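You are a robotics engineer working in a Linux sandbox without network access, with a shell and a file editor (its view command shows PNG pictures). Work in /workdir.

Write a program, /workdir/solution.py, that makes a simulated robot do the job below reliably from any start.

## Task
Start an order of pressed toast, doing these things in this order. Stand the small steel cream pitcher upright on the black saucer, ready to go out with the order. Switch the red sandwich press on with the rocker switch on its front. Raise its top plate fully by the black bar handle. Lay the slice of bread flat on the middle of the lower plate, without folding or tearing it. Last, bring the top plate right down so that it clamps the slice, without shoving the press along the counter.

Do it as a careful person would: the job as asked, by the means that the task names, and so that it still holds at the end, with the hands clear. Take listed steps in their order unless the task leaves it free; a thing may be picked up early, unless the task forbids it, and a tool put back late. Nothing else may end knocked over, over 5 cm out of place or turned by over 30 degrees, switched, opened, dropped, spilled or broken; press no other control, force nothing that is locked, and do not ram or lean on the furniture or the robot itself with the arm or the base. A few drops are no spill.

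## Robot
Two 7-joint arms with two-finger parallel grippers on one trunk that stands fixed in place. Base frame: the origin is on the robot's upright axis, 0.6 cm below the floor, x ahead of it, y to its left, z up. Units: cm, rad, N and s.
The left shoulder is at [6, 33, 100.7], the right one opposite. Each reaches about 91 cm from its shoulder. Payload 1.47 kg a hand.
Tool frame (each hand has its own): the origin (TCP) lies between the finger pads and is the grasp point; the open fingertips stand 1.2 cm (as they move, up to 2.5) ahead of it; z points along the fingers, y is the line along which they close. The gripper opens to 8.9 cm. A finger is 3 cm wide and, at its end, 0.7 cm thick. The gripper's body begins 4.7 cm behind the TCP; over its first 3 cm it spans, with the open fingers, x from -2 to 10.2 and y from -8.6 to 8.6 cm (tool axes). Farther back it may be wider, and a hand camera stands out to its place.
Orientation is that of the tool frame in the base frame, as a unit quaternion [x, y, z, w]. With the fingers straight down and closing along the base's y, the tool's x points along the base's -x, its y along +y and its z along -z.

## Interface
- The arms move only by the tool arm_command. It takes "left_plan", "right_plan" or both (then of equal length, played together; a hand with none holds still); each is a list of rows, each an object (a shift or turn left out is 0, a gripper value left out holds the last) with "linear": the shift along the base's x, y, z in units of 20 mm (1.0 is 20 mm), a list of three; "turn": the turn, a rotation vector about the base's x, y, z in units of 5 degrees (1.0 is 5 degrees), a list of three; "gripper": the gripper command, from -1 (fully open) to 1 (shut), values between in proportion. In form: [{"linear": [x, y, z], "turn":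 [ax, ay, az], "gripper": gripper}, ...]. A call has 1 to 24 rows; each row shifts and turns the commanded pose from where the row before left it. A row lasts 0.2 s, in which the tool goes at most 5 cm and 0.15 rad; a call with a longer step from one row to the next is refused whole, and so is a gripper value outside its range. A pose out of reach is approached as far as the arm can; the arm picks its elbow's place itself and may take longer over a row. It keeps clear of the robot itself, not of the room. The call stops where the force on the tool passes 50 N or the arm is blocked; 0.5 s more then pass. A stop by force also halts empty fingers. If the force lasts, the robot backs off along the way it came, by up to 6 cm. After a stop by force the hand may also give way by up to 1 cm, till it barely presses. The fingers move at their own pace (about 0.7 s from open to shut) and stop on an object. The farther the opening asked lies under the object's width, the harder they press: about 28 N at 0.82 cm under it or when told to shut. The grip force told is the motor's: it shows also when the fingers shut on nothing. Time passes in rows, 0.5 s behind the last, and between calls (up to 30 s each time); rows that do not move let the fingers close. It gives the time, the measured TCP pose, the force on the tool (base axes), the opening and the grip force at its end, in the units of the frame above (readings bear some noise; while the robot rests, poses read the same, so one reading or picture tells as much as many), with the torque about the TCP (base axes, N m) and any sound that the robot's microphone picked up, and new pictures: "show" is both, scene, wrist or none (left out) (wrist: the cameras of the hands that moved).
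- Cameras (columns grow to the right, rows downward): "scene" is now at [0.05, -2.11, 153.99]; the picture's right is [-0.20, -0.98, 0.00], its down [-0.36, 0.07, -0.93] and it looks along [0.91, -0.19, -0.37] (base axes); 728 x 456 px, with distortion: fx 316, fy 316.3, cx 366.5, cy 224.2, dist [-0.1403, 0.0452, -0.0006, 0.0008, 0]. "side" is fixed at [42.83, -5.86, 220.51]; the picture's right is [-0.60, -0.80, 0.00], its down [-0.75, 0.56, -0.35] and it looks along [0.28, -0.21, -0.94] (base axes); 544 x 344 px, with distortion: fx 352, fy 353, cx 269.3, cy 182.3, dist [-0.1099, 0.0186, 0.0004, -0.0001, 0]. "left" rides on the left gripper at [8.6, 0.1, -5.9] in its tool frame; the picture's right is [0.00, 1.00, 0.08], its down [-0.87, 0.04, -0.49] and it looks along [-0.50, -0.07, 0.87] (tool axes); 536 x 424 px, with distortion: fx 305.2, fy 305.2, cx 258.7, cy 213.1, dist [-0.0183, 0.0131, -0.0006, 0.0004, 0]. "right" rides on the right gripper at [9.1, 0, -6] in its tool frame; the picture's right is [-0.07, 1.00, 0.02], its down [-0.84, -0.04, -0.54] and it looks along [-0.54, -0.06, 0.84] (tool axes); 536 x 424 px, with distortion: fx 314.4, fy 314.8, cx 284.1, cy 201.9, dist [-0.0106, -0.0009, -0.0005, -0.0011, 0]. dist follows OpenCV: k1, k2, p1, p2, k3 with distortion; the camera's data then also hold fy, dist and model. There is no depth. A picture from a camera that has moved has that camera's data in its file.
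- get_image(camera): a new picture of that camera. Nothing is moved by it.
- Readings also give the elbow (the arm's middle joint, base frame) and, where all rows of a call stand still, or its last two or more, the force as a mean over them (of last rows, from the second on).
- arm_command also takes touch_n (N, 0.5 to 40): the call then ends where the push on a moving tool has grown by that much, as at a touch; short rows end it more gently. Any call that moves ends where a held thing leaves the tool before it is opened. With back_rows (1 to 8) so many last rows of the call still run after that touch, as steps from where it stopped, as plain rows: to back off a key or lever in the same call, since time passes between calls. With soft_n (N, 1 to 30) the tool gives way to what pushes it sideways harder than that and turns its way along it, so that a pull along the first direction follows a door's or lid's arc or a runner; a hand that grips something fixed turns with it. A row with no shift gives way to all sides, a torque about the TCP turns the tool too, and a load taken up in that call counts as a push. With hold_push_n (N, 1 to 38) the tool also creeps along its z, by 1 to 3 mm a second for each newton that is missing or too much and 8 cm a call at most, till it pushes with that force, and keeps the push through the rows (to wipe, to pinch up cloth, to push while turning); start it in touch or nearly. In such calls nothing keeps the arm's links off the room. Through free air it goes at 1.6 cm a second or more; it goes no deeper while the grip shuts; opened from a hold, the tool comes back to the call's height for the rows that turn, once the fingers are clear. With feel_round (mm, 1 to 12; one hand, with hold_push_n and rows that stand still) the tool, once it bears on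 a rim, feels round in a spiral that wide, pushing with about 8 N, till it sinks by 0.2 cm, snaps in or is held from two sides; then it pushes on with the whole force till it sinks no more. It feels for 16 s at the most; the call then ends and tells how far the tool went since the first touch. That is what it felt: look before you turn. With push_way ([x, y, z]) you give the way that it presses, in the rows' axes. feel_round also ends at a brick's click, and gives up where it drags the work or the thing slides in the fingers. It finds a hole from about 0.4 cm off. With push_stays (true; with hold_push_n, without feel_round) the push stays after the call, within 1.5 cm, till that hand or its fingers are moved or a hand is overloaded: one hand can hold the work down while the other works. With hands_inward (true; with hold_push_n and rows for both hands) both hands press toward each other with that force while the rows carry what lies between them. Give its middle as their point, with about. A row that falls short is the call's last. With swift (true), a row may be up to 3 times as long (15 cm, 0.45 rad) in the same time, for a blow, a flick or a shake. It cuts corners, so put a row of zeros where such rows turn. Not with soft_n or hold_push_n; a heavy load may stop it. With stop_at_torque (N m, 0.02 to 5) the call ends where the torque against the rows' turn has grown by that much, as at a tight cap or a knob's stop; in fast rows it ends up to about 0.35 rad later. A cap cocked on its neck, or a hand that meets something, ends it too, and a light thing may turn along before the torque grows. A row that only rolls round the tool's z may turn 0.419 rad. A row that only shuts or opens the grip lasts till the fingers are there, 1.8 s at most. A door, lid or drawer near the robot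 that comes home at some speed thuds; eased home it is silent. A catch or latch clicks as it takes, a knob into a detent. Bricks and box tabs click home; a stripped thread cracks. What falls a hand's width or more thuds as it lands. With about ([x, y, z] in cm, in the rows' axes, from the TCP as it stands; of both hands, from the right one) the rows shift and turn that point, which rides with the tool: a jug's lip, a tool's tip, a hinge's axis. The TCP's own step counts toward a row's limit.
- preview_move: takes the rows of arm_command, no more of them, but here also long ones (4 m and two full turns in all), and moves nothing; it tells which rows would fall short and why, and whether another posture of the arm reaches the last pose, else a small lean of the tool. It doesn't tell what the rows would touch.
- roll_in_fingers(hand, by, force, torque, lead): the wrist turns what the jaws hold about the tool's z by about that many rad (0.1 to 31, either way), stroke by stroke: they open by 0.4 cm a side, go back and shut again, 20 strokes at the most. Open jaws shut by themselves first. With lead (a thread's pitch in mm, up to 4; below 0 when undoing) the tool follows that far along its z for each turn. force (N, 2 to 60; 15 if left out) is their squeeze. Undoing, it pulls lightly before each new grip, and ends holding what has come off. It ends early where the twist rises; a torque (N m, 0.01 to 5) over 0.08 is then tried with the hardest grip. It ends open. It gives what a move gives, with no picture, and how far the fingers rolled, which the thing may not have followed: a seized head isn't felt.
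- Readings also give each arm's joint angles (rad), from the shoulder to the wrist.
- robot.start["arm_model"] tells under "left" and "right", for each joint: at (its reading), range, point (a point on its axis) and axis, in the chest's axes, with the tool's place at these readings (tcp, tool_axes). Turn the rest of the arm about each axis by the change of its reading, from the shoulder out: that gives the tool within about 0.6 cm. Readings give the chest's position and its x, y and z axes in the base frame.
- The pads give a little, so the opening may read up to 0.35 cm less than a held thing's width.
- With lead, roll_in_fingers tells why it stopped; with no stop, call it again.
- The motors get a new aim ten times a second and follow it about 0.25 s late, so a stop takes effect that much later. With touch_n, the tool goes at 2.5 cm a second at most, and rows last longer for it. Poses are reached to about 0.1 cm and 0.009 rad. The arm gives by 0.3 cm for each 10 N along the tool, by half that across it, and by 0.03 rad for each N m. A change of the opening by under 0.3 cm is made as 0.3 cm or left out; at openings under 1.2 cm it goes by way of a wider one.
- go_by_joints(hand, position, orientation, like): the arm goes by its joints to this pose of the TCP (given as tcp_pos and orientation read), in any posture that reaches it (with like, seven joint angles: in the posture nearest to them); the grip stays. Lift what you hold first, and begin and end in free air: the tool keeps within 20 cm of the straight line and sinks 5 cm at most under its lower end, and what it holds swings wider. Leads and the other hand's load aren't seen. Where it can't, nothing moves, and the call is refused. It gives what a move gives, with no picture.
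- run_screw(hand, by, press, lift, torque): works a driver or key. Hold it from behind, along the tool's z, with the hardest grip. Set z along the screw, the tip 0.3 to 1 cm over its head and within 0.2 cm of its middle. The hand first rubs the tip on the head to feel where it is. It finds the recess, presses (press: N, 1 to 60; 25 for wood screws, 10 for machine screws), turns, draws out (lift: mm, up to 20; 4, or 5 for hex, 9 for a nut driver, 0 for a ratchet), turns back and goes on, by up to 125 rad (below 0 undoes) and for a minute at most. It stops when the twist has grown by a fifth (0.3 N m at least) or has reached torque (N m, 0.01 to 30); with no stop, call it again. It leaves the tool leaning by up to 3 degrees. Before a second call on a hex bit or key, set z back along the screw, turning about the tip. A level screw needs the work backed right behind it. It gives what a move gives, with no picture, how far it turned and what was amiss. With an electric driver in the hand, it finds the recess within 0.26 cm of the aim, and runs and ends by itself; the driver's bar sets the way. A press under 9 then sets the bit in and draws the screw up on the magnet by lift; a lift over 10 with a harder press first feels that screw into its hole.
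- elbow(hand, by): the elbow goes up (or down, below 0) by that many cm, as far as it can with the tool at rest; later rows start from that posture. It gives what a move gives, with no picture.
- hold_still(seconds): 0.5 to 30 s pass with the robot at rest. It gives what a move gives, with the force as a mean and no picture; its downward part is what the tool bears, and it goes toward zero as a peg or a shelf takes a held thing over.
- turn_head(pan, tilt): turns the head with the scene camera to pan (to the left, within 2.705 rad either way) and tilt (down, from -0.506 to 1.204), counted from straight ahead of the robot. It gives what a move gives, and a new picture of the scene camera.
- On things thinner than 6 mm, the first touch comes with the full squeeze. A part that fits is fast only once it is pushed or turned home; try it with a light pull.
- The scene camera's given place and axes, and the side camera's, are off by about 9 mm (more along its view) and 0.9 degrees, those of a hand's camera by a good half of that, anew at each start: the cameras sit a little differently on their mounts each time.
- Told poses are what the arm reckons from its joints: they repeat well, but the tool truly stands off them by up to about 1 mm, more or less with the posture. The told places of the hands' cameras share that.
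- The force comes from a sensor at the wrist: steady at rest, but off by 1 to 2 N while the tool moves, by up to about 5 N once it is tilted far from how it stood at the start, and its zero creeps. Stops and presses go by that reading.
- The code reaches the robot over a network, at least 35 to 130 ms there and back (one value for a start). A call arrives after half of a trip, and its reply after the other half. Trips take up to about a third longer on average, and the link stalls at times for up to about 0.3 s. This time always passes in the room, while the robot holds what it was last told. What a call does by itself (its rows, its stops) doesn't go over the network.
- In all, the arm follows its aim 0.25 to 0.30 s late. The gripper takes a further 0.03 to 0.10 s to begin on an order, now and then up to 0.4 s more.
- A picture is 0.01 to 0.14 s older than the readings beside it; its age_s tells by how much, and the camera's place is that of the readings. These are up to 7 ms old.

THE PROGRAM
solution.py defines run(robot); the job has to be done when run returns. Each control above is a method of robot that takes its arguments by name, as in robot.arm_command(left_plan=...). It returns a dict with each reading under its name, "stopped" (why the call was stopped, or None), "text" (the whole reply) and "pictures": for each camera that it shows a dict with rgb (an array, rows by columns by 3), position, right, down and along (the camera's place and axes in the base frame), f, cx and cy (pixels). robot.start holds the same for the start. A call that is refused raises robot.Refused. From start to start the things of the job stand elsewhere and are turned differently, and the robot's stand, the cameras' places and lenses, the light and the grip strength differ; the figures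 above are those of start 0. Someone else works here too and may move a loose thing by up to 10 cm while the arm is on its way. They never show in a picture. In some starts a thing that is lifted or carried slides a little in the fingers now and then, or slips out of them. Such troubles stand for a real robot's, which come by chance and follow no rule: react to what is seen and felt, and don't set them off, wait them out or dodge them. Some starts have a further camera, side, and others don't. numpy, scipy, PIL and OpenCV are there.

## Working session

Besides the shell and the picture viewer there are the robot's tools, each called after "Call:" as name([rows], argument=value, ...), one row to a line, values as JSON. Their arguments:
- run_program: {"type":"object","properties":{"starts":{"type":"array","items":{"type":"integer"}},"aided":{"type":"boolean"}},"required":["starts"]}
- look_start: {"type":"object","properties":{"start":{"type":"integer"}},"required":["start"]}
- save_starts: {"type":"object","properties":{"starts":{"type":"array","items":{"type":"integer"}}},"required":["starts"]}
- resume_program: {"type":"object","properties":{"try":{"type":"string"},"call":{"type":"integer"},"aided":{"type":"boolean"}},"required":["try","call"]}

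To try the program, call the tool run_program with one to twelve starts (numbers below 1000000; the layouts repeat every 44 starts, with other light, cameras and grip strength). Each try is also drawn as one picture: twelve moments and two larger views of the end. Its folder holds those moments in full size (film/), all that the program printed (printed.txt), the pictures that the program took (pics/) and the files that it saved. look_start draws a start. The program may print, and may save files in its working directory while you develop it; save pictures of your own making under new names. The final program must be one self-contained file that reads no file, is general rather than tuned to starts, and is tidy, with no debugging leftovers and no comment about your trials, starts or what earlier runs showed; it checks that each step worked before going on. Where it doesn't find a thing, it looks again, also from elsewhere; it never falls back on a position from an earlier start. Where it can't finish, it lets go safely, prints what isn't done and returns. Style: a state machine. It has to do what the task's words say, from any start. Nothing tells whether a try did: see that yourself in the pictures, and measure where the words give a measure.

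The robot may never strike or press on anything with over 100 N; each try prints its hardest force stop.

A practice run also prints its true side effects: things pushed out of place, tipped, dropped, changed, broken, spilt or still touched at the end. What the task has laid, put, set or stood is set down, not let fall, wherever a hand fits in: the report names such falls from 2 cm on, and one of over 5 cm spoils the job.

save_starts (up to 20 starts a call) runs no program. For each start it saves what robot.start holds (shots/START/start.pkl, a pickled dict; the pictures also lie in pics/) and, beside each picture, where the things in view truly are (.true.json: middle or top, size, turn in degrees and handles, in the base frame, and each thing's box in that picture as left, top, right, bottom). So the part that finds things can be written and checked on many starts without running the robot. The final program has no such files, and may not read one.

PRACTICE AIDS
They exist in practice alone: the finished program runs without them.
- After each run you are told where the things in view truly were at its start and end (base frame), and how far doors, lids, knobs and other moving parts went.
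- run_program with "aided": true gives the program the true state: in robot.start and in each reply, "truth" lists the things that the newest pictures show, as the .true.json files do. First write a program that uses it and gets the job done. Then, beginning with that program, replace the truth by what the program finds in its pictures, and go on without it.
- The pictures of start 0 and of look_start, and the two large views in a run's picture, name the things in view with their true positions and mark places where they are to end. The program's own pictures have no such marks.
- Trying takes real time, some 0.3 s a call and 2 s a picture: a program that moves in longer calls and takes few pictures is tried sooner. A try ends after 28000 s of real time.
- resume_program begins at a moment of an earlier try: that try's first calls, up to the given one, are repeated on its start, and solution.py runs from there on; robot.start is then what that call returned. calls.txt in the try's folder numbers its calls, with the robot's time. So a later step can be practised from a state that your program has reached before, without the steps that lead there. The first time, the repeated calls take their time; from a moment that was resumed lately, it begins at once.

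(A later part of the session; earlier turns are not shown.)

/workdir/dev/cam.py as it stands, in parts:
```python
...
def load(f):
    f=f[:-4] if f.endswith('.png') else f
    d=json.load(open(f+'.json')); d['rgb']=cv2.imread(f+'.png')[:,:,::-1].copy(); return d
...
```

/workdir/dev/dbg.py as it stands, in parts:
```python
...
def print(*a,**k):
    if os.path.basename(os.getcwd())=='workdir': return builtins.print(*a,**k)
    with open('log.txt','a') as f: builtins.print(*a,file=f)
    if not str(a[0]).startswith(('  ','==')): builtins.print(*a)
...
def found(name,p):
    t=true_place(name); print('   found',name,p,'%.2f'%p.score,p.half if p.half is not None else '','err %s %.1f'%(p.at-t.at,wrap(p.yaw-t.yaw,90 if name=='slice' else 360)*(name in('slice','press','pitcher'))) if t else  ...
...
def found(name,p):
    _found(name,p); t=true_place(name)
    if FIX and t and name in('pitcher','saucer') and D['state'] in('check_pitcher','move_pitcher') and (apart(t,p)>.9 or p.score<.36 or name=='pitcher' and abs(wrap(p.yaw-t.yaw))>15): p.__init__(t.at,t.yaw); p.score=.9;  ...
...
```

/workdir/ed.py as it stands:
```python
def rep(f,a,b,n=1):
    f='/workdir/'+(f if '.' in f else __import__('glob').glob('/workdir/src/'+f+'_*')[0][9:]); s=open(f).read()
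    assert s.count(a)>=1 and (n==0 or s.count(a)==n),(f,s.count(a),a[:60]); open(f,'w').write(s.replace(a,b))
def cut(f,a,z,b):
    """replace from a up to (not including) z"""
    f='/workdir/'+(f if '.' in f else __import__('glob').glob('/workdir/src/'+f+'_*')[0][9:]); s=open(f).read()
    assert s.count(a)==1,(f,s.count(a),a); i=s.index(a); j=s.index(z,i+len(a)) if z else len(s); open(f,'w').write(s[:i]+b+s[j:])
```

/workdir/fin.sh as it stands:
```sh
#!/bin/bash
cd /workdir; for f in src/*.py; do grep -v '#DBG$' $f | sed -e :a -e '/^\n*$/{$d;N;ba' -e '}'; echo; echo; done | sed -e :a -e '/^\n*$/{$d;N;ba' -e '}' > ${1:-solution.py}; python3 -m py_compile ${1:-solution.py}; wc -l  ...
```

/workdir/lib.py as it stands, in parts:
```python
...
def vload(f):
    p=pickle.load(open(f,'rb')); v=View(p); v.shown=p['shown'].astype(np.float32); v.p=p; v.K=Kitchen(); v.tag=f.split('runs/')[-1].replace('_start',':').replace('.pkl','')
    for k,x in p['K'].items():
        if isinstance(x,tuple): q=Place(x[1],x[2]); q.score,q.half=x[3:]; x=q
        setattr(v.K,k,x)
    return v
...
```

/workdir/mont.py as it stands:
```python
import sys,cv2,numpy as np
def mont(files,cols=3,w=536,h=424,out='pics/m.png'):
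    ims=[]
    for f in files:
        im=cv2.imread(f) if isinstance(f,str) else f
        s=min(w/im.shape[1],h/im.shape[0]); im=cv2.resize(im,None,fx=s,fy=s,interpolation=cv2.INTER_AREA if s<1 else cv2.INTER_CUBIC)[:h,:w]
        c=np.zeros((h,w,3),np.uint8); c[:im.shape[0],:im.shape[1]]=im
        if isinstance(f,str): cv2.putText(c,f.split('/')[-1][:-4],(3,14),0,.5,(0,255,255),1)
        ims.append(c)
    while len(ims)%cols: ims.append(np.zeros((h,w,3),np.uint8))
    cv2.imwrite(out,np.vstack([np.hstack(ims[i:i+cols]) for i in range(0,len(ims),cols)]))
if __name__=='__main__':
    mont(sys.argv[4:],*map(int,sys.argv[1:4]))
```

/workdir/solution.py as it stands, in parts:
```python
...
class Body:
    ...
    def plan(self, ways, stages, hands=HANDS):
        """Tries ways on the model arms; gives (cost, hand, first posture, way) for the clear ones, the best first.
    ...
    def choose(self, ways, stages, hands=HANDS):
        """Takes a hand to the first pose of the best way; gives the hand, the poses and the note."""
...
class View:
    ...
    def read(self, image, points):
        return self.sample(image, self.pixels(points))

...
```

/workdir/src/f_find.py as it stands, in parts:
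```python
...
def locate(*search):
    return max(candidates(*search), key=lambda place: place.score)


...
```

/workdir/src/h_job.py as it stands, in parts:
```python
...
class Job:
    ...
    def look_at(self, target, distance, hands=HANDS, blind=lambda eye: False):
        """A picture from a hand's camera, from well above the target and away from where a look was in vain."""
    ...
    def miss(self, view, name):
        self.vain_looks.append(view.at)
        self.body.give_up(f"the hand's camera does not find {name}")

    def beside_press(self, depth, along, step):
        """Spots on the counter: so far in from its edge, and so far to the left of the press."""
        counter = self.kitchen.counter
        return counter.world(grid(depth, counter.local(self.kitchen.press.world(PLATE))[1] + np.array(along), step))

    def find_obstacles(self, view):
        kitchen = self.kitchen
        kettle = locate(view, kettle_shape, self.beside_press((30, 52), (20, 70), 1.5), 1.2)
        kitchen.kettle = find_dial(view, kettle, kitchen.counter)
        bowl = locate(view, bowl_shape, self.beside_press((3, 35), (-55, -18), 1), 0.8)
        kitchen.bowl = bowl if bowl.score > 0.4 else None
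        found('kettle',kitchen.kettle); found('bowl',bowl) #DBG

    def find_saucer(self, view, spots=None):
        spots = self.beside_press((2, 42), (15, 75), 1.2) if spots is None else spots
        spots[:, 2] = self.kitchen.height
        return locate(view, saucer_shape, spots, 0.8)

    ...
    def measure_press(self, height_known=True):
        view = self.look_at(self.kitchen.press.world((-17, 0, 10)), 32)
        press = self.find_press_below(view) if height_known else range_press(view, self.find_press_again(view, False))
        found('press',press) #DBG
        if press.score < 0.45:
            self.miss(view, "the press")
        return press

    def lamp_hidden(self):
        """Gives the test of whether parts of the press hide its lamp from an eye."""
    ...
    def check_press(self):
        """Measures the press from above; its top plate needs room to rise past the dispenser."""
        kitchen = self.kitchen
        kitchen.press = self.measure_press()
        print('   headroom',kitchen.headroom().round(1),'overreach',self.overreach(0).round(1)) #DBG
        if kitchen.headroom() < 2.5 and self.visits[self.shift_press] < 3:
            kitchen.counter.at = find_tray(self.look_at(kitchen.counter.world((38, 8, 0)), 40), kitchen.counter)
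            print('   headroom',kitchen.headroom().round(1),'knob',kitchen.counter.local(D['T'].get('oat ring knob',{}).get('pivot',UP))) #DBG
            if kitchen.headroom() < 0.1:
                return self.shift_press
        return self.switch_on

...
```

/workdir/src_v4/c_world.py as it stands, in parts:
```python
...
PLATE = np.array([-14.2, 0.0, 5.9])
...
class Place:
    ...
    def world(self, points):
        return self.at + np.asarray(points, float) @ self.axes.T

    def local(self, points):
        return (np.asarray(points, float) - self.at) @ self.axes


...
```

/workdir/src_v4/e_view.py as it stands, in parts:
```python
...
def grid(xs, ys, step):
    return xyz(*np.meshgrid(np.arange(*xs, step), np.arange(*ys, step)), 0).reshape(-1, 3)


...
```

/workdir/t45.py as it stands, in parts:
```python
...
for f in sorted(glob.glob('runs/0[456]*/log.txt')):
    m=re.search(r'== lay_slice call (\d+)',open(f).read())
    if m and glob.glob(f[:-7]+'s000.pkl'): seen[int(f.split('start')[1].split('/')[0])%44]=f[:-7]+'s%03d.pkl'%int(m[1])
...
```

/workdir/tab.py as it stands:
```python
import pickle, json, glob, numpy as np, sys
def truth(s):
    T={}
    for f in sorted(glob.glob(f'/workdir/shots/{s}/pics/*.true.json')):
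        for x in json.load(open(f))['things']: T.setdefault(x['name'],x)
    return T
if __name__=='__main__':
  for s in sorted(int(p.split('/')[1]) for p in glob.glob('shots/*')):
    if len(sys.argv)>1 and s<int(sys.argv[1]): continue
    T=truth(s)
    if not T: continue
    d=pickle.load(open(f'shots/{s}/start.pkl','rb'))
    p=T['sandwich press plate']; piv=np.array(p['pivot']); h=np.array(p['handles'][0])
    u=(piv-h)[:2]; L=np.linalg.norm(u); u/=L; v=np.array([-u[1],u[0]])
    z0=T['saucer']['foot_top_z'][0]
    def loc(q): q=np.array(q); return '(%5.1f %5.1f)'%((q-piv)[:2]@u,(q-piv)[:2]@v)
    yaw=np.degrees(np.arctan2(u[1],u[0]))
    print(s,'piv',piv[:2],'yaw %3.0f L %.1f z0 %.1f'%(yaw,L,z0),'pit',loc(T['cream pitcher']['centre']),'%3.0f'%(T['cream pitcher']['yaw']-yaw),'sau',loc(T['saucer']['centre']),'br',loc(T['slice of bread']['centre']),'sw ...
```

```bash
cd /workdir; export OMP_NUM_THREADS=1 OPENBLAS_NUM_THREADS=1; cat > /tmp/e.py <<'EOF'
from ed import *
cut('h','''        bowl = locate(view, bowl_shape''','''    def find_saucer(self''','''        found('kettle',kitchen.kettle) #DBG
        kitchen.bowl = self.find_bowl(view)

    def find_bowl(self, view):
        bowl = locate(view, bowl_shape, self.beside_press((3, 35), (-55, -18), 1), 0.8)
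        found('bowl',bowl) #DBG
        return bowl if bowl.score > 0.4 else None

''')
rep('h','''            self.miss(view, "the press")
        return press
''','''            self.miss(view, "the press")
        self.kitchen.bowl = self.find_bowl(view) or self.kitchen.bowl
        return press
''')
rep('h','''        """Measures the press from above; its top plate needs room to rise past the dispenser."""
        kitchen = self.kitchen
        kitchen.press = self.measure_press()
''','''        """Measures the press and the bowl beside it; the top plate needs room to rise past the dispenser."""
        kitchen = self.kitchen
        kitchen.press = self.measure_press()
        kitchen.bowl = kitchen.bowl or self.find_bowl(self.look_at(kitchen.press.world((-24, -30, 4)), 32))
''')
EOF
PYTHONPATH=. python /tmp/e.py; cat > t47.py <<'EOF'
from lib import *
def spots(K): c=K.counter; return c.world(grid((3,35), c.local(K.press.world(PLATE))[1] + np.array((-55,-18)), 1))
out=[]
for f in sorted(glob.glob('runs/0[4-7]*_start*/v*_check_press_*')+glob.glob('runs/0[4-7]*_start*/v*_check_raised_[lr]*'))[int(sys.argv[1])::2]:
    if '072_start506' in f and f.split('/v')[1][:2]>'22': continue
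    v=vload(f); tb=v.p['truth'].get('bowl')
    if tb: t=time.time(); b=locate(v,bowl_shape,spots(v.K),.8); out.append((b.score,np.linalg.norm(b.at[:2]-tb['centre'][:2]),time.time()-t,f))
pickle.dump(out,open('/tmp/o%s.pkl'%sys.argv[1],'wb'))
EOF
(python t47.py 0 & python t47.py 1; wait) >/dev/null; python - <<'EOF'
import pickle,numpy as np
np.set_printoptions(precision=2,suppress=True,linewidth=170)
o=sum([pickle.load(open(f'/tmp/o{i}.pkl','rb')) for i in (0,1)],[]); a=np.array([r[:3] for r in o]); print(len(o),a[:,2].mean())
for lo,hi in((0,.3),(.3,.4),(.4,.5),(.5,.7),(.7,2)):
    m=(a[:,0]>=lo)&(a[:,0]<hi); print(lo,hi,m.sum(),np.sort(a[m,1])[-6:])
print([r for r in o if r[0]>.4 and r[1]>1]); print([(r[3][-28:],round(r[0],2),round(r[1],2)) for r in o if '072_start506' in r[3]][:5])
EOF
```

```text
338 0.04634892446754952
0 0.3 47 [15.68 16.01 16.17 17.17 18.52 18.93]
0.3 0.4 16 [0.29 0.36 0.4  0.72 0.75 0.85]
0.4 0.5 25 [0.48 0.49 0.52 0.74 0.78 0.82]
0.5 0.7 182 [0.69 0.69 0.72 0.77 0.8  0.8 ]
0.7 2 68 [0.5  0.53 0.55 0.57 0.59 0.6 ]
[]
[('06/v08_check_press_right.pkl', np.float64(0.53), np.float64(0.12)), ('06/v10_check_press_right.pkl', np.float64(0.54), np.float64(0.09)), ('06/v12_check_press_right.pkl', np.float64(0.48), np.float64(0.11)), ('06/v15_check_press_right.pkl', np.float64(0.42), np.float64(0.09)), ('06/v18_check_press_right.pkl', np.float64(0.19), np.float64(16.17))]
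```

```bash
cd /workdir; for s in 485 492 499 503 506 489 513; do echo -- $s; sed -n '/== lay_slice/,$p' runs/072_start$s/log.txt | grep " G \|^==\|shut w\|^[a-z]" | sed 's/  */ /g; s/ call.*//; s/ F \[.*//' | cut -c1-110 | tr '\n' '|'; echo; done
```

```text
-- 485
== lay_slice| shut w 0.93 g 1.9| G slack3 tcp [17.4 24.9 19.7] w 1.31 g 0.0 inhand [ 7.5 -16. 11.1] mid [12.4 33.7 1.5]|lay_slice: loosened in stage 3| G back tcp [ 4.7 39.5 5.9] w 0.83 g 0.1 inhand [-3.6 1.4 9.9] mid [12.4 33.7 1.3]| shut w 0.9 g 0.1| shut w 0.96 g 0.1| shut w 0.77 g 0.1| shut w 0.7 g 0.1|lay_slice: the slice does not stay between the fingers|== check_slice|== slide_to_edge|== lay_slice| shut w 0.64 g 4.5| G again tcp [-2. 39.5 3.2] w 0.64 g 4.5 inhand [0.1 0.1 5.7] mid [ 3.4 39.6 1.4]|== check_slice|== lower_plate|== check_lowered|
-- 492
== lay_slice| shut w 0.65 g 4.5| G slack3 tcp [15.6 34.3 17.9] w 1.31 g 0.1 inhand [17.9 1.6 22.1] mid [16.4 56.9 0.6]|lay_slice: loosened in stage 3| G back tcp [ 5.1 48.1 5.8] w 0.84 g 0.1 inhand [ 8.8 2.4 12.1] mid [16.4 56.9 0.6]| shut w 0.84 g 0.1| shut w 0.91 g 0.1| shut w 0.84 g 0.0| shut w 0.72 g 0.1|lay_slice: the slice does not stay between the fingers|== check_slice|check_slice: the hand's camera does not find the slice|== check_slice|== slide_to_edge|== lay_slice| shut w 0.51 g 5.8| G again tcp [-2. 53.8 3.3] w 0.51 g 5.8 inhand [ 0.2 -0.2 4.6] mid [ 2.2 54. 1.4]|== check_slice|== lower_plate|== check_lowered|
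-- 499
== lay_slice| shut w 0.65 g 5.0| G slack2 tcp [12.7 45.6 18.3] w 1.32 g 0.0 inhand [ 0.5 -2. 19.9] mid [22. 43.7 0.7]|lay_slice: loosened in stage 2| G back tcp [ 4.6 46.2 5.9] w 0.84 g 0.2 inhand [ 2. 6.1 17.2] mid [22. 43.7 0.7]| shut w 0.89 g 0.0| shut w 0.91 g 0.0| shut w 0.89 g 0.1| shut w 0.77 g 0.1|lay_slice: the slice does not stay between the fingers|== check_slice|check_slice: the hand's camera does not find the slice|== check_slice|== slide_to_edge|== lay_slice| shut w 0.96 g 1.9| G again tcp [-2. 43.9 3.2] w 0.96 g 1.9 inhand [-0.2 -0. 5.2] mid [ 2.9 44.1 1.5]|== check_slice|== lower_plate|== check_lowered|
-- 503
== lay_slice| shut w 1.01 g 2.3| G slack2 tcp [13.1 52.4 17. ] w 1.32 g 0.1 inhand [-0.1 2.6 6.3] mid [14.5 52.5 10.3]|lay_slice: loosened in stage 2| G back tcp [ 5. 52.4 6. ] w 0.87 g 1.4 inhand [-0. -1.1 6.2] mid [10.6 52.4 3.2]| shut w 0.48 g 4.7| G again tcp [ 5. 52.4 6. ] w 0.48 g 4.7 inhand [-0. 0.1 6.7] mid [10.4 52.5 1.9]|== check_slice|== lower_plate|== check_lowered|
-- 506
== lay_slice| shut w 0.65 g 3.8| G slack2 tcp [12.7 42.1 18.2] w 1.32 g 0.0 inhand [ 2.8 -14.2 11.6] mid [ 8.3 46.3 0.6]|lay_slice: loosened in stage 2| G back tcp [ 4.8 42.6 5.9] w 0.85 g 0.2 inhand [ 4.4 -2.8 5.1] mid [ 8.3 46.3 0.6]| shut w 0.88 g 0.1| shut w 0.95 g 0.0| shut w 0.75 g 0.0| shut w 0.68 g 0.1|lay_slice: the slice does not stay between the fingers|== check_slice|== slide_to_edge|== lay_slice| shut w 0.93 g 0.5| shut w 0.88 g 0.6| shut w 0.85 g 1.4| G again tcp [-2.4 47.3 3.3] w 0.85 g 1.4 inhand [0.2 0. 6. ] mid [ 3.1 46.1 1.2]|== check_slice|== lower_plate|== check_lowered|
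-- 489
== lay_slice| shut w 0.68 g 2.6| G slack0 tcp [ 2.4 53.5 4.9] w 1.27 g 0.3 inhand [ 0.1 -0.6 5.4] mid [ 6.8 53.5 1.7]|lay_slice: loosened in stage 0| G back tcp [ 2.4 53.5 4.9] w 0.61 g 3.7 inhand [ 0.1 -0.5 5.4] mid [ 6.8 53.6 1.8]| shut w 0.61 g 3.5| G again tcp [ 2.4 53.5 4.9] w 0.61 g 3.5 inhand [ 0.1 -0.6 5.5] mid [ 6.8 53.6 1.7]|== check_slice|== lower_plate|== check_lowered|
-- 513
== lay_slice| shut w 0.96 g 2.0|lay_slice: stopped in row 6 (right hand): the held thing left the tool; the commanded pose is now the measured| G back tcp [ 2.9 43.6 5. ] w 0.92 g 1.4 inhand [ 0.2 -0.4 4.5] mid [ 6.6 43.8 2.4]| shut w 0.96 g 1.8| G again tcp [ 2.9 43.6 5.1] w 0.96 g 1.8 inhand [ 0.2 -0.4 4.6] mid [ 6.7 43.8 2.4]|== check_slice|== lower_plate|== check_lowered|
```

```bash
cd /workdir; export OMP_NUM_THREADS=1 OPENBLAS_NUM_THREADS=1; python - <<'EOF'
s=open('t45.py').read()
s=s.replace('== lay_slice call','== check_press call')
s=s[:s.index('    out=[]')]+'''    def choose(ways,stages,hands): p=job.body.plan(ways,stages,hands); builtins.print(L,'%.1f/%d'%(p[0][0],len(p)) if p else 'NONE',end='; ',flush=True); raise StopIteration
    job.body.choose=choose
    try: job.look_at(job.kitchen.press.world((-24,-30,4)),32)
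    except StopIteration: pass
'''
open('t48.py','w').write(s)
EOF
(python t48.py 0 > /tmp/a.txt & python t48.py 1 > /tmp/b.txt; wait); cat /tmp/a.txt /tmp/b.txt; echo; ./fin.sh; awk 'length>120' solution.py; md5sum solution.py; cp solution.py final_v2.py
```

```text
1 0.9/577; 4 0.3/432; 7 0.8/345; 13 0.9/508; 17 0.8/412; 21 0.7/684; 27 0.8/590; 31 0.9/400; 33 0.5/734; 3 0.8/493; 6 0.5/421; 9 0.4/374; 15 0.3/402; 20 0.8/463; 24 0.4/375; 28 0.5/505; 32 0.7/514; 
1806 solution.py
d55bbb61c1c11e080534152ad658f3b9  solution.py
```

Call:
run_program(starts=[506,446,529,532,537,541,544,548,554,558])

```text
start 506: the program ran to its end; ended at 388 s after 211 calls; force stops 0; side effects: none; picture: runs/073_start506/film.png
truly, at the start (base frame, cm): cream pitcher middle [58.0, -58.6, 96.7], turned 40.0 degrees; saucer middle [62.6, -29.4, 93.3], turned 125.0 degrees; sandwich press plate middle [34.7, -69.7, 101.5], turned to -0.0 degrees (shut 0.0, open 100.0); slice of bread middle [49.6, -46.9, 92.9]
truly, at the end (base frame, cm): cream pitcher middle [64.1, -28.2, 97.6], turned 41.0 degrees; saucer middle [62.5, -29.4, 93.3], turned 125.0 degrees; sandwich press switch middle [20.4, -68.2, 95.0], turned to 7.0 degrees (shut -7.0, open 7.0); sandwich press plate middle [36.3, -67.7, 102.1], turned to 2.1 degrees (shut 0.0, open 100.0); slice of bread middle [36.8, -68.3, 98.7]
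truly, parts that move: sandwich press plate turns from 0 (shut) to 100 (open) degrees: -0 at the start, -0 to 100 on the way, 2.1 at the end; oat ring knob turns from 0 (shut) to 300 (open) degrees: 0 at the start, 0 to 0 on the way, 0 at the end; sandwich press switch turns from -7 (shut) to 7 (open) degrees: -7 at the start, -7 to 7 on the way, 7 at the end; soup drawer slides from 0 (shut) to 340 (open) mm: 0 at the start, 0 to 0 on the way, 0 at the end; soup kettle heat dial turns from 210 (shut) to 0 (open) degrees: 210 at the start, 210 to 210 on the way, 210 at the end; corn flake knob turns from 0 (shut) to 300 (open) degrees: 0 at the start, 0 to 0 on the way, 0 at the end; cereal drawer slides from 0 (shut) to 340 (open) mm: 42.9 at the start, 42.9 to 42.9 on the way, 42.9 at the end; grape bin lid turns from 0 (shut) to 85 (open) degrees: -0 at the start, -0 to -0 on the way, -0 at the end
lay_slice: stopped in row 9 (right hand): the held thing left the tool; the commanded pose is now the measured one
Done: the pitcher is on the saucer, and the press is on and shut on the slice.

start 446: the program ran to its end; ended at 331 s after 180 calls; force stops 0; side effects: none; picture: runs/073_start446/film.png
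truly, at the start (base frame, cm): cream pitcher middle [57.0, 18.0, 95.2], turned 91.0 degrees; saucer middle [45.0, 35.7, 91.8], turned -95.0 degrees; sandwich press switch middle [42.3, -20.5, 93.7], turned to -7.0 degrees (shut -7.0, open 7.0); sandwich press plate middle [52.5, -8.4, 100.1], turned to -0.0 degrees (shut 0.0, open 100.0); slice of bread middle [39.3, 16.9, 91.4]; sugar pourer middle [29.1, -55.3, 140.9], turned -150.0 degrees; sugar pourer middle [20.2, -55.8, 140.9], turned -169.0 degrees; oat ring knob middle [64.8, -30.7, 117.2], turned to 0.0 degrees (shut 0.0, open 300.0); bowl middle [49.4, -38.1, 93.1], turned -138.0 degrees; sugar pourer middle [11.7, -56.5, 140.9], turned 149.0 degrees; berry bin lid middle [13.0, -64.3, 117.2], turned to -0.0 degrees (shut 0.0, open 85.0); corn flake knob middle [66.2, -50.7, 117.2], turned to 0.0 degrees (shut 0.0, open 300.0); soup kettle heat dial middle [61.7, 18.9, 95.9], turned to 210.0 degrees (shut 210.0, open 0.0); sugar pourer middle [2.6, -57.2, 140.9], turned 179.0 degrees; batter cup middle [43.9, 63.0, 96.2], turned -174.0 degrees; soup kettle lid middle [75.8, 29.2, 123.2], turned -54.0 degrees
truly, at the end (base frame, cm): cream pitcher middle [45.2, 37.2, 96.1], turned 90.0 degrees; saucer middle [45.0, 35.7, 91.8], turned -95.0 degrees; sandwich press plate middle [52.5, -7.0, 100.4], turned to 1.7 degrees (shut 0.0, open 100.0); slice of bread middle [52.2, -7.0, 97.2]; oatmeal box middle [76.5, 2.7, 156.0], turned -86.0 degrees; oatmeal box middle [75.7, 13.2, 156.0], turned -86.0 degrees; rice puffs box middle [75.0, 23.6, 156.0], turned -86.0 degrees; rice puffs box middle [74.2, 34.1, 156.0], turned -86.0 degrees; oat ring hopper lid middle [76.3, -29.9, 152.5], turned 94.0 degrees
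truly, parts that move: sandwich press switch turns from -7 (shut) to 7 (open) degrees: -7 at the start, -7 to 7 on the way, 7 at the end; sandwich press plate turns from 0 (shut) to 100 (open) degrees: -0 at the start, -0 to 100 on the way, 1.7 at the end; oat ring knob turns from 0 (shut) to 300 (open) degrees: 0 at the start, 0 to 0 on the way, 0 at the end; berry bin lid turns from 0 (shut) to 85 (open) degrees: -0 at the start, -0 to -0 on the way, -0 at the end; corn flake knob turns from 0 (shut) to 300 (open) degrees: 0 at the start, 0 to 0 on the way, 0 at the end; soup kettle heat dial turns from 210 (shut) to 0 (open) degrees: 210 at the start, 210 to 210 on the way, 210 at the end; orange bin lid turns from 0 (shut) to 85 (open) degrees: -0 at the start, -0 to -0 on the way, -0 at the end; soup drawer slides from 0 (shut) to 340 (open) mm: 0 at the start, 0 to 0 on the way, 0 at the end
Done: the pitcher is on the saucer, and the press is on and shut on the slice.

start 529: the program ran to its end; ended at 309 s after 168 calls; force stops 0; side effects: spilled 5 ml or g; something was spilt; picture: runs/073_start529/film.png
truly, at the start (base frame, cm): 
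truly, at the end (base frame, cm): cream pitcher middle [57.1, 35.8, 95.9], turned 138.0 degrees; saucer middle [58.5, 34.5, 91.6], turned 14.0 degrees; sandwich press plate middle [65.7, -18.7, 100.2], turned to 1.7 degrees (shut 0.0, open 100.0); slice of bread middle [65.4, -19.2, 97.0]; bran flakes box middle [91.4, 31.5, 155.6], turned -89.0 degrees; rice puffs box middle [91.6, 21.0, 155.6], turned -89.0 degrees; bran flakes box middle [91.2, 42.0, 155.6], turned -89.0 degrees; rice puffs box middle [91.8, 10.5, 155.6], turned -89.0 degrees
truly, parts that move: sandwich press switch turns from -7 (shut) to 7 (open) degrees: -7 at the start, -7 to 7 on the way, 7 at the end; sandwich press plate turns from 0 (shut) to 100 (open) degrees: -0 at the start, -0 to 100 on the way, 1.7 at the end; sugar pourer lid turns from 0 (shut) to 100 (open) degrees: -0 at the start, -0 to -0 on the way, -0 at the end; grape bin lid turns from 0 (shut) to 85 (open) degrees: 11.2 at the start, 11.2 to 11.2 on the way, 11.2 at the end; berry bin lid turns from 0 (shut) to 85 (open) degrees: -0 at the start, -0 to -0 on the way, -0 at the end; sugar pourer lid turns from 0 (shut) to 100 (open) degrees: -0 at the start, -0 to -0 on the way, -0 at the end; oat ring knob turns from 0 (shut) to 300 (open) degrees: 0 at the start, 0 to 0 on the way, 0 at the end; soup drawer slides from 0 (shut) to 340 (open) mm: 45.4 at the start, 45.4 to 45.4 on the way, 45.4 at the end
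Done: the pitcher is on the saucer, and the press is on and shut on the slice.

start 532: the program ran to its end; ended at 300 s after 158 calls; force stops 0; side effects: none; picture: runs/073_start532/film.png
truly, at the start (base frame, cm): cream pitcher middle [67.2, -42.7, 96.3], turned 65.0 degrees; saucer middle [67.8, -17.3, 92.8], turned 124.0 degrees; sandwich press switch middle [29.1, -60.3, 94.5], turned to -7.0 degrees (shut -7.0, open 7.0); sandwich press plate middle [44.3, -55.9, 101.1], turned to -0.0 degrees (shut 0.0, open 100.0); slice of bread middle [53.7, -33.5, 92.4]
truly, at the end (base frame, cm): cream pitcher middle [68.6, -15.8, 97.2], turned 73.0 degrees; saucer middle [67.8, -17.3, 92.8], turned 124.0 degrees; sandwich press switch middle [29.1, -60.3, 94.5], turned to 7.0 degrees (shut -7.0, open 7.0); sandwich press plate middle [44.4, -55.9, 101.5], turned to 2.0 degrees (shut 0.0, open 100.0); slice of bread middle [44.3, -55.8, 98.2]
truly, parts that move: sandwich press switch turns from -7 (shut) to 7 (open) degrees: -7 at the start, -7 to 7 on the way, 7 at the end; sandwich press plate turns from 0 (shut) to 100 (open) degrees: -0 at the start, -0 to 100 on the way, 2 at the end; soup drawer slides from 0 (shut) to 340 (open) mm: 51.5 at the start, 51.5 to 51.5 on the way, 51.5 at the end; soup kettle heat dial turns from 210 (shut) to 0 (open) degrees: 210 at the start, 210 to 210 on the way, 210 at the end; waffle drawer slides from 0 (shut) to 340 (open) mm: 59.1 at the start, 59.1 to 59.1 on the way, 59.1 at the end; oat ring knob turns from 0 (shut) to 300 (open) degrees: 0 at the start, 0 to 0 on the way, 0 at the end; corn flake knob turns from 0 (shut) to 300 (open) degrees: 0 at the start, 0 to 0 on the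 way, 0 at the end; sugar pourer lid turns from 0 (shut) to 100 (open) degrees: -0 at the start, -0 to -0 on the way, -0 at the end
Done: the pitcher is on the saucer, and the press is on and shut on the slice.

start 537: the program ran to its end; ended at 298 s after 146 calls; force stops 0; side effects: none; picture: runs/073_start537/film.png
truly, at the start (base frame, cm): cream pitcher middle [58.8, -45.9, 96.4], turned 37.0 degrees; saucer middle [63.5, -22.2, 93.0], turned 102.0 degrees; sandwich press plate middle [34.1, -57.2, 101.2], turned to -0.0 degrees (shut 0.0, open 100.0); slice of bread middle [44.6, -29.6, 92.5]
truly, at the end (base frame, cm): cream pitcher middle [64.8, -21.2, 97.3], turned 37.0 degrees; saucer middle [63.5, -22.2, 93.0], turned 102.0 degrees; sandwich press plate middle [34.2, -57.2, 101.6], turned to 1.8 degrees (shut 0.0, open 100.0); slice of bread middle [33.9, -56.9, 98.4]
truly, parts that move: sandwich press plate turns from 0 (shut) to 100 (open) degrees: -0 at the start, -0 to 100 on the way, 1.8 at the end; oat ring knob turns from 0 (shut) to 300 (open) degrees: 0 at the start, 0 to 0 on the way, 0 at the end; sandwich press switch turns from -7 (shut) to 7 (open) degrees: -7 at the start, -7 to 7 on the way, 7 at the end; soup kettle heat dial turns from 210 (shut) to 0 (open) degrees: 210 at the start, 210 to 210 on the way, 210 at the end; soup drawer slides from 0 (shut) to 340 (open) mm: 58.1 at the start, 58.1 to 58.1 on the way, 58.1 at the end; corn flake knob turns from 0 (shut) to 300 (open) degrees: 0 at the start, 0 to 0 on the way, 0 at the end; cereal drawer slides from 0 (shut) to 340 (open) mm: 0 at the start, 0 to 0 on the way, 0 at the end; grape bin lid turns from 0 (shut) to 85 (open) degrees: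 16.8 at the start, 16.8 to 16.8 on the way, 16.8 at the end
Done: the pitcher is on the saucer, and the press is on and shut on the slice.

start 541: the program ran to its end; ended at 313 s after 175 calls; force stops 0; side effects: none; picture: runs/073_start541/film.png
truly, at the start (base frame, cm): cream pitcher middle [79.7, 12.3, 95.3], turned 87.0 degrees; saucer middle [62.4, 34.1, 91.9], turned -132.0 degrees; sandwich press switch middle [55.3, -19.8, 93.6], turned to -7.0 degrees (shut -7.0, open 7.0); sandwich press plate middle [68.9, -11.7, 100.1], turned to -0.0 degrees (shut 0.0, open 100.0); slice of bread middle [57.4, 13.1, 91.4]; sugar pourer middle [32.9, -60.0, 141.5], turned -176.0 degrees; sugar pourer middle [24.4, -59.6, 141.5], turned 142.0 degrees; sugar pourer middle [41.8, -60.6, 141.5], turned -157.0 degrees; grape bin lid middle [35.9, -68.1, 117.3], turned to -0.0 degrees (shut 0.0, open 85.0); berry bin lid middle [24.7, -67.5, 117.3], turned to -0.0 degrees (shut 0.0, open 85.0); sugar pourer middle [15.3, -59.2, 141.5], turned 171.0 degrees; sugar pourer lid middle [32.9, -59.9, 148.3], turned to -0.0 degrees (shut 0.0, open 100.0); sugar pourer lid middle [24.4, -59.6, 148.3], turned to -0.0 degrees (shut 0.0, open 100.0); sugar pourer lid middle [41.8, -60.6, 148.3], turned to -0.0 degrees (shut 0.0, open 100.0); orange bin lid middle [13.5, -66.9, 117.3], turned to -0.0 degrees (shut 0.0, open 85.0); sugar pourer middle [6.9, -58.6, 141.5], turned 173.0 degrees
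truly, at the end (base frame, cm): cream pitcher middle [62.4, 35.8, 96.2], turned 87.0 degrees; saucer middle [62.4, 34.1, 91.9], turned -132.0 degrees; sandwich press switch middle [55.7, -19.9, 93.5], turned to 7.0 degrees (shut -7.0, open 7.0); sandwich press plate middle [69.2, -11.5, 100.5], turned to 1.8 degrees (shut 0.0, open 100.0); slice of bread middle [68.9, -11.6, 97.3]; sugar pourer middle [41.8, -60.6, 141.5], turned -157.0 degrees; sugar pourer lid middle [41.8, -60.6, 148.3], turned to -0.0 degrees (shut 0.0, open 100.0); sugar pourer middle [32.9, -60.0, 141.5], turned -176.0 degrees; oat ring knob middle [80.2, -40.6, 117.3], turned to 0.0 degrees (shut 0.0, open 300.0); sugar pourer lid middle [32.9, -59.9, 148.3], turned to -0.0 degrees (shut 0.0, open 100.0); sugar pourer middle [24.4, -59.6, 141.5], turned 142.0 degrees; sugar pourer lid middle [24.4, -59.6, 148.3], turned to -0.0 degrees (shut 0.0, open 100.0); sugar pourer middle [32.7, -69.5, 141.5], turned -174.0 degrees; oat ring hopper lid middle [91.8, -41.3, 152.6], turned 87.0 degrees; corn flake knob middle [79.2, -60.6, 117.3], turned to 0.0 degrees (shut 0.0, open 300.0); grape bin lid middle [35.9, -68.1, 117.3], turned to -0.0 degrees (shut 0.0, open 85.0)
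truly, parts that move: sandwich press switch turns from -7 (shut) to 7 (open) degrees: -7 at the start, -7 to 7 on the way, 7 at the end; sandwich press plate turns from 0 (shut) to 100 (open) degrees: -0 at the start, -0 to 100 on the way, 1.8 at the end; grape bin lid turns from 0 (shut) to 85 (open) degrees: -0 at the start, -0 to -0 on the way, -0 at the end; berry bin lid turns from 0 (shut) to 85 (open) degrees: -0 at the start, -0 to -0 on the way, -0 at the end; sugar pourer lid turns from 0 (shut) to 100 (open) degrees: -0 at the start, -0 to -0 on the way, -0 at the end; sugar pourer lid turns from 0 (shut) to 100 (open) degrees: -0 at the start, -0 to -0 on the way, -0 at the end; sugar pourer lid turns from 0 (shut) to 100 (open) degrees: -0 at the start, -0 to -0 on the way, -0 at the end; orange bin lid turns from 0 (shut) to 85 (open) degrees: -0 at the start, -0 to -0 on the way, -0 at the end
Done: the pitcher is on the saucer, and the press is on and shut on the slice.

start 544: the program ran to its end; ended at 283 s after 140 calls; force stops 0; side effects: none; picture: runs/073_start544/film.png
truly, at the start (base frame, cm): cream pitcher middle [78.1, 15.0, 96.7], turned 87.0 degrees; saucer middle [62.7, 33.1, 93.3], turned 48.0 degrees; sandwich press switch middle [63.2, -25.0, 95.0], turned to -7.0 degrees (shut -7.0, open 7.0); sandwich press plate middle [70.6, -11.0, 101.5], turned to -0.0 degrees (shut 0.0, open 100.0); slice of bread middle [64.6, 14.5, 92.9]; sugar pourer middle [34.5, -64.9, 142.3], turned 151.0 degrees; sugar pourer middle [43.0, -63.8, 142.3], turned -166.0 degrees; sugar pourer middle [25.4, -65.9, 142.3], turned -179.0 degrees; berry jam portion middle [38.0, -70.7, 112.1], turned 174.0 degrees; sugar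 pourer middle [51.8, -63.0, 142.3], turned -148.0 degrees; berry bin lid middle [36.1, -72.6, 118.7], turned to -0.0 degrees (shut 0.0, open 85.0); batter cup middle [57.6, 50.6, 97.7], turned -80.0 degrees; sugar pourer lid middle [34.5, -64.8, 148.3], turned to -0.0 degrees (shut 0.0, open 100.0); grape jelly portion middle [47.1, -69.9, 112.1], turned -170.0 degrees; sugar pourer lid middle [42.9, -63.7, 148.3], turned to -0.0 degrees (shut 0.0, open 100.0); grape bin lid middle [47.3, -71.6, 120.8], turned to 16.1 degrees (shut 0.0, open 85.0)
truly, at the end (base frame, cm): cream pitcher middle [62.7, 34.0, 97.6], turned 86.0 degrees; saucer middle [62.7, 33.1, 93.3], turned 48.0 degrees; sandwich press plate middle [70.6, -11.0, 101.9], turned to 1.9 degrees (shut 0.0, open 100.0); slice of bread middle [70.6, -11.0, 98.7]; rice puffs box middle [93.1, 28.3, 157.4], turned -83.0 degrees; bran flakes box middle [91.9, 38.7, 157.4], turned -83.0 degrees; rice puffs box middle [94.3, 17.8, 157.4], turned -83.0 degrees; bran flakes box middle [90.8, 49.1, 157.4], turned -83.0 degrees
truly, parts that move: sandwich press switch turns from -7 (shut) to 7 (open) degrees: -7 at the start, -7 to 7 on the way, 7 at the end; sandwich press plate turns from 0 (shut) to 100 (open) degrees: -0 at the start, -0 to 100 on the way, 1.9 at the end; berry bin lid turns from 0 (shut) to 85 (open) degrees: -0 at the start, -0 to -0 on the way, -0 at the end; sugar pourer lid turns from 0 (shut) to 100 (open) degrees: -0 at the start, -0 to -0 on the way, -0 at the end; sugar pourer lid turns from 0 (shut) to 100 (open) degrees: -0 at the start, -0 to -0 on the way, -0 at the end; grape bin lid turns from 0 (shut) to 85 (open) degrees: 16.1 at the start, 16.1 to 16.1 on the way,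 16.1 at the end; sugar pourer lid turns from 0 (shut) to 100 (open) degrees: -0 at the start, -0 to -0 on the way, -0 at the end; sugar pourer lid turns from 0 (shut) to 100 (open) degrees: -0 at the start, -0 to -0 on the way, -0 at the end
Done: the pitcher is on the saucer, and the press is on and shut on the slice.

start 548: the program ran to its end; ended at 417 s after 236 calls; force stops 0; side effects: none; picture: runs/073_start548/film.png
truly, at the start (base frame, cm): cream pitcher middle [85.5, 7.8, 96.0], turned 75.0 degrees; saucer middle [75.3, 26.9, 92.6], turned -93.0 degrees; sandwich press switch middle [61.1, -23.5, 94.4], turned to -7.0 degrees (shut -7.0, open 7.0); sandwich press plate middle [75.1, -16.3, 100.9], turned to -0.0 degrees (shut 0.0, open 100.0); slice of bread middle [67.1, 8.7, 92.2]; sugar pourer middle [29.5, -59.1, 141.5], turned 140.0 degrees; sugar pourer middle [38.0, -59.7, 141.5], turned -177.0 degrees; sugar pourer middle [20.4, -58.4, 141.5], turned 170.0 degrees; sugar pourer middle [46.9, -60.6, 141.5], turned -159.0 degrees; sugar pourer lid middle [29.5, -59.1, 147.5], turned to -0.0 degrees (shut 0.0, open 100.0); grape bin lid middle [40.8, -67.9, 118.1], turned to -0.0 degrees (shut 0.0, open 85.0); sugar pourer lid middle [38.0, -59.6, 147.5], turned to -0.0 degrees (shut 0.0, open 100.0); sugar pourer middle [12.0, -57.6, 141.5], turned 172.0 degrees; sugar pourer lid middle [20.4, -58.3, 147.5], turned to -0.0 degrees (shut 0.0, open 100.0); sugar pourer lid middle [46.9, -60.5, 147.5], turned to -0.0 degrees (shut 0.0, open 100.0); sugar pourer middle [28.8, -68.5, 141.5], turned 177.0 degrees
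truly, at the end (base frame, cm): cream pitcher middle [75.9, 28.2, 96.9], turned 66.0 degrees; saucer middle [75.3, 26.9, 92.6], turned -94.0 degrees; sandwich press switch middle [61.2, -22.3, 94.3], turned to 7.0 degrees (shut -7.0, open 7.0); sandwich press plate middle [74.1, -12.9, 101.2], turned to 1.8 degrees (shut 0.0, open 100.0); slice of bread middle [74.1, -12.8, 98.0]
truly, parts that move: sandwich press switch turns from -7 (shut) to 7 (open) degrees: -7 at the start, -7 to 7 on the way, 7 at the end; sandwich press plate turns from 0 (shut) to 100 (open) degrees: -0 at the start, -0 to 100 on the way, 1.8 at the end; sugar pourer lid turns from 0 (shut) to 100 (open) degrees: -0 at the start, -0 to -0 on the way, -0 at the end; grape bin lid turns from 0 (shut) to 85 (open) degrees: -0 at the start, -0 to -0 on the way, -0 at the end; sugar pourer lid turns from 0 (shut) to 100 (open) degrees: -0 at the start, -0 to -0 on the way, -0 at the end; sugar pourer lid turns from 0 (shut) to 100 (open) degrees: -0 at the start, -0 to -0 on the way, -0 at the end; sugar pourer lid turns from 0 (shut) to 100 (open) degrees: -0 at the start, -0 to -0 on the way, -0 at the end; oat ring knob turns from 0 (shut) to 300 (open) degrees: 0 at the start, 0 to 0 on the way, 0 at the end
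Done: the pitcher is on the saucer, and the press is on and shut on the slice.

start 554: the program ran to its end; ended at 268 s after 137 calls; force stops 0; side effects: none; picture: runs/073_start554/film.png
truly, at the start (base frame, cm): cream pitcher middle [78.0, 9.1, 94.9], turned 97.0 degrees; saucer middle [65.3, 27.9, 91.5], turned -96.0 degrees; sandwich press switch middle [60.3, -30.4, 93.2], turned to -7.0 degrees (shut -7.0, open 7.0); sandwich press plate middle [69.0, -17.1, 99.7], turned to -0.0 degrees (shut 0.0, open 100.0); slice of bread middle [59.7, 6.6, 91.1]; sugar pourer middle [30.5, -71.6, 140.7], turned 145.0 degrees; sugar pourer middle [39.1, -71.4, 140.7], turned -172.0 degrees; batter cup middle [71.1, 47.7, 95.9], turned -143.0 degrees; bowl middle [61.7, -46.7, 92.8], turned 150.0 degrees; sugar pourer middle [48.0, -71.5, 140.7], turned -154.0 degrees
truly, at the end (base frame, cm): cream pitcher middle [65.2, 29.6, 95.8], turned 99.0 degrees; saucer middle [65.3, 27.9, 91.5], turned -96.0 degrees; sandwich press plate middle [69.1, -17.1, 100.1], turned to 1.6 degrees (shut 0.0, open 100.0); slice of bread middle [68.5, -17.4, 96.9]
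truly, parts that move: sandwich press switch turns from -7 (shut) to 7 (open) degrees: -7 at the start, -7 to 7 on the way, 7 at the end; sandwich press plate turns from 0 (shut) to 100 (open) degrees: -0 at the start, -0 to 100 on the way, 1.6 at the end; soup kettle heat dial turns from 210 (shut) to 0 (open) degrees: 210 at the start, 210 to 210 on the way, 210 at the end; soup drawer slides from 0 (shut) to 340 (open) mm: 0 at the start, 0 to 0 on the way, 0 at the end; waffle drawer slides from 0 (shut) to 340 (open) mm: 64.5 at the start, 64.5 to 64.5 on the way, 64.5 at the end; oat ring knob turns from 0 (shut) to 300 (open) degrees: 0 at the start, 0 to 0 on the way, 0 at the end; corn flake knob turns from 0 (shut) to 300 (open) degrees: 0 at the start, 0 to 0 on the way, 0 at the end; cereal drawer slides from 0 (shut) to 340 (open) mm: 0 at the start, 0 to 0 on the way, 0 at the end
Done: the pitcher is on the saucer, and the press is on and shut on the slice.

start 558: the program ran to its end; ended at 282 s after 143 calls; force stops 0; side effects: none; picture: runs/073_start558/film.png
truly, at the start (base frame, cm): cream pitcher middle [75.9, 15.5, 96.1], turned 85.0 degrees; saucer middle [61.8, 37.6, 92.7], turned 19.0 degrees; sandwich press switch middle [56.6, -19.8, 94.4], turned to -7.0 degrees (shut -7.0, open 7.0); sandwich press plate middle [69.4, -10.6, 100.9], turned to -0.0 degrees (shut 0.0, open 100.0); slice of bread middle [61.3, 19.3, 92.2]; sugar pourer middle [37.7, -65.1, 142.1], turned -172.0 degrees; sugar pourer middle [29.2, -65.4, 142.1], turned 146.0 degrees; sugar pourer middle [20.1, -65.5, 142.1], turned 176.0 degrees; sugar pourer middle [46.7, -65.1, 142.1], turned -153.0 degrees; berry bin lid middle [30.1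, -73.2, 118.1], turned to -0.0 degrees (shut 0.0, open 85.0); grape bin lid middle [41.3, -73.0, 118.1], turned to -0.0 degrees (shut 0.0, open 85.0); sugar pourer lid middle [37.7, -65.0, 148.5], turned to -0.0 degrees (shut 0.0, open 100.0); sugar pourer lid middle [29.2, -65.3, 148.5], turned to -0.0 degrees (shut 0.0, open 100.0); bowl middle [62.6, -35.1, 94.0], turned 167.0 degrees; sugar pourer middle [11.7, -65.5, 142.1], turned 177.0 degrees; orange bin lid middle [18.9, -73.4, 118.1], turned to -0.0 degrees (shut 0.0, open 85.0)
truly, at the end (base frame, cm): cream pitcher middle [62.0, 39.2, 97.0], turned 85.0 degrees; saucer middle [61.8, 37.6, 92.7], turned 19.0 degrees; sandwich press switch middle [56.5, -19.8, 94.3], turned to 7.0 degrees (shut -7.0, open 7.0); sandwich press plate middle [69.5, -10.6, 101.3], turned to 1.9 degrees (shut 0.0, open 100.0); slice of bread middle [70.1, -10.2, 98.0]; second sandwich press plate top [70.0, -10.7, 97.4], turned -98.0 degrees
truly, parts that move: sandwich press switch turns from -7 (shut) to 7 (open) degrees: -7 at the start, -7 to 7 on the way, 7 at the end; sandwich press plate turns from 0 (shut) to 100 (open) degrees: -0 at the start, -0 to 100 on the way, 1.9 at the end; berry bin lid turns from 0 (shut) to 85 (open) degrees: -0 at the start, -0 to -0 on the way, -0 at the end; grape bin lid turns from 0 (shut) to 85 (open) degrees: -0 at the start, -0 to -0 on the way, -0 at the end; sugar pourer lid turns from 0 (shut) to 100 (open) degrees: -0 at the start, -0 to -0 on the way, -0 at the end; sugar pourer lid turns from 0 (shut) to 100 (open) degrees: -0 at the start, -0 to -0 on the way, -0 at the end; orange bin lid turns from 0 (shut) to 85 (open) degrees: -0 at the start, -0 to -0 on the way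, -0 at the end; soup kettle heat dial turns from 210 (shut) to 0 (open) degrees: 210 at the start, 210 to 210 on the way, 210 at the end
Done: the pitcher is on the saucer, and the press is on and shut on the slice.
```

```bash
cd /workdir && ls runs | tail -15 && ls runs/073_start529 && cat runs/073_start529/printed.txt | head -30 && head -60 runs/073_start529/calls.txt | cut -c1-200
```

```text
072_start496
072_start499
072_start503
072_start506
072_start513
073_start446
073_start506
073_start529
073_start532
073_start537
073_start541
073_start544
073_start548
073_start554
073_start558
calls.txt
film
film.png
pics
printed.txt
solution.py
Done: the pitcher is on the saucer, and the press is on and shut on the slice.
1 0.1 s get_image
2 6.2 s go_by_joints
3 8.5 s go_by_joints
4 10.6 s go_by_joints
5 12.4 s go_by_joints
6 14.2 s go_by_joints
7 15.4 s turn_head
8 21.8 s go_by_joints
9 21.8 s get_image
10 26.4 s arm_command
11 29.0 s go_by_joints
12 30.4 s arm_command
13 33.1 s arm_command
14 36.0 s arm_command
15 40.7 s arm_command
16 41.7 s arm_command
17 43.1 s arm_command
18 45.7 s go_by_joints
19 47.1 s arm_command
20 47.2 s get_image
21 51.4 s go_by_joints
22 52.2 s arm_command
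23 54.4 s go_by_joints
24 56.3 s go_by_joints
25 57.6 s arm_command
26 57.7 s get_image
27 61.6 s arm_command
28 62.8 s arm_command
29 68.2 s arm_command
30 70.8 s arm_command
31 70.8 s get_image
32 72.2 s arm_command
33 73.2 s arm_command
34 75.2 s arm_command
35 77.7 s go_by_joints
36 78.7 s arm_command
37 78.7 s get_image
38 81.6 s arm_command
39 83.3 s go_by_joints
40 84.6 s go_by_joints
41 85.8 s arm_command
42 85.9 s get_image
43 88.2 s arm_command
44 89.8 s go_by_joints
45 91.2 s go_by_joints
46 92.2 s arm_command
47 92.3 s get_image
48 96.3 s arm_command
49 97.3 s arm_command
50 101.3 s arm_command
51 101.4 s get_image
52 105.9 s arm_command
53 106.9 s arm_command
54 109.0 s arm_command
55 110.4 s arm_command
56 111.7 s go_by_joints
57 112.5 s arm_command
58 112.6 s get_image
59 115.5 s go_by_joints
60 117.8 s go_by_joints
```

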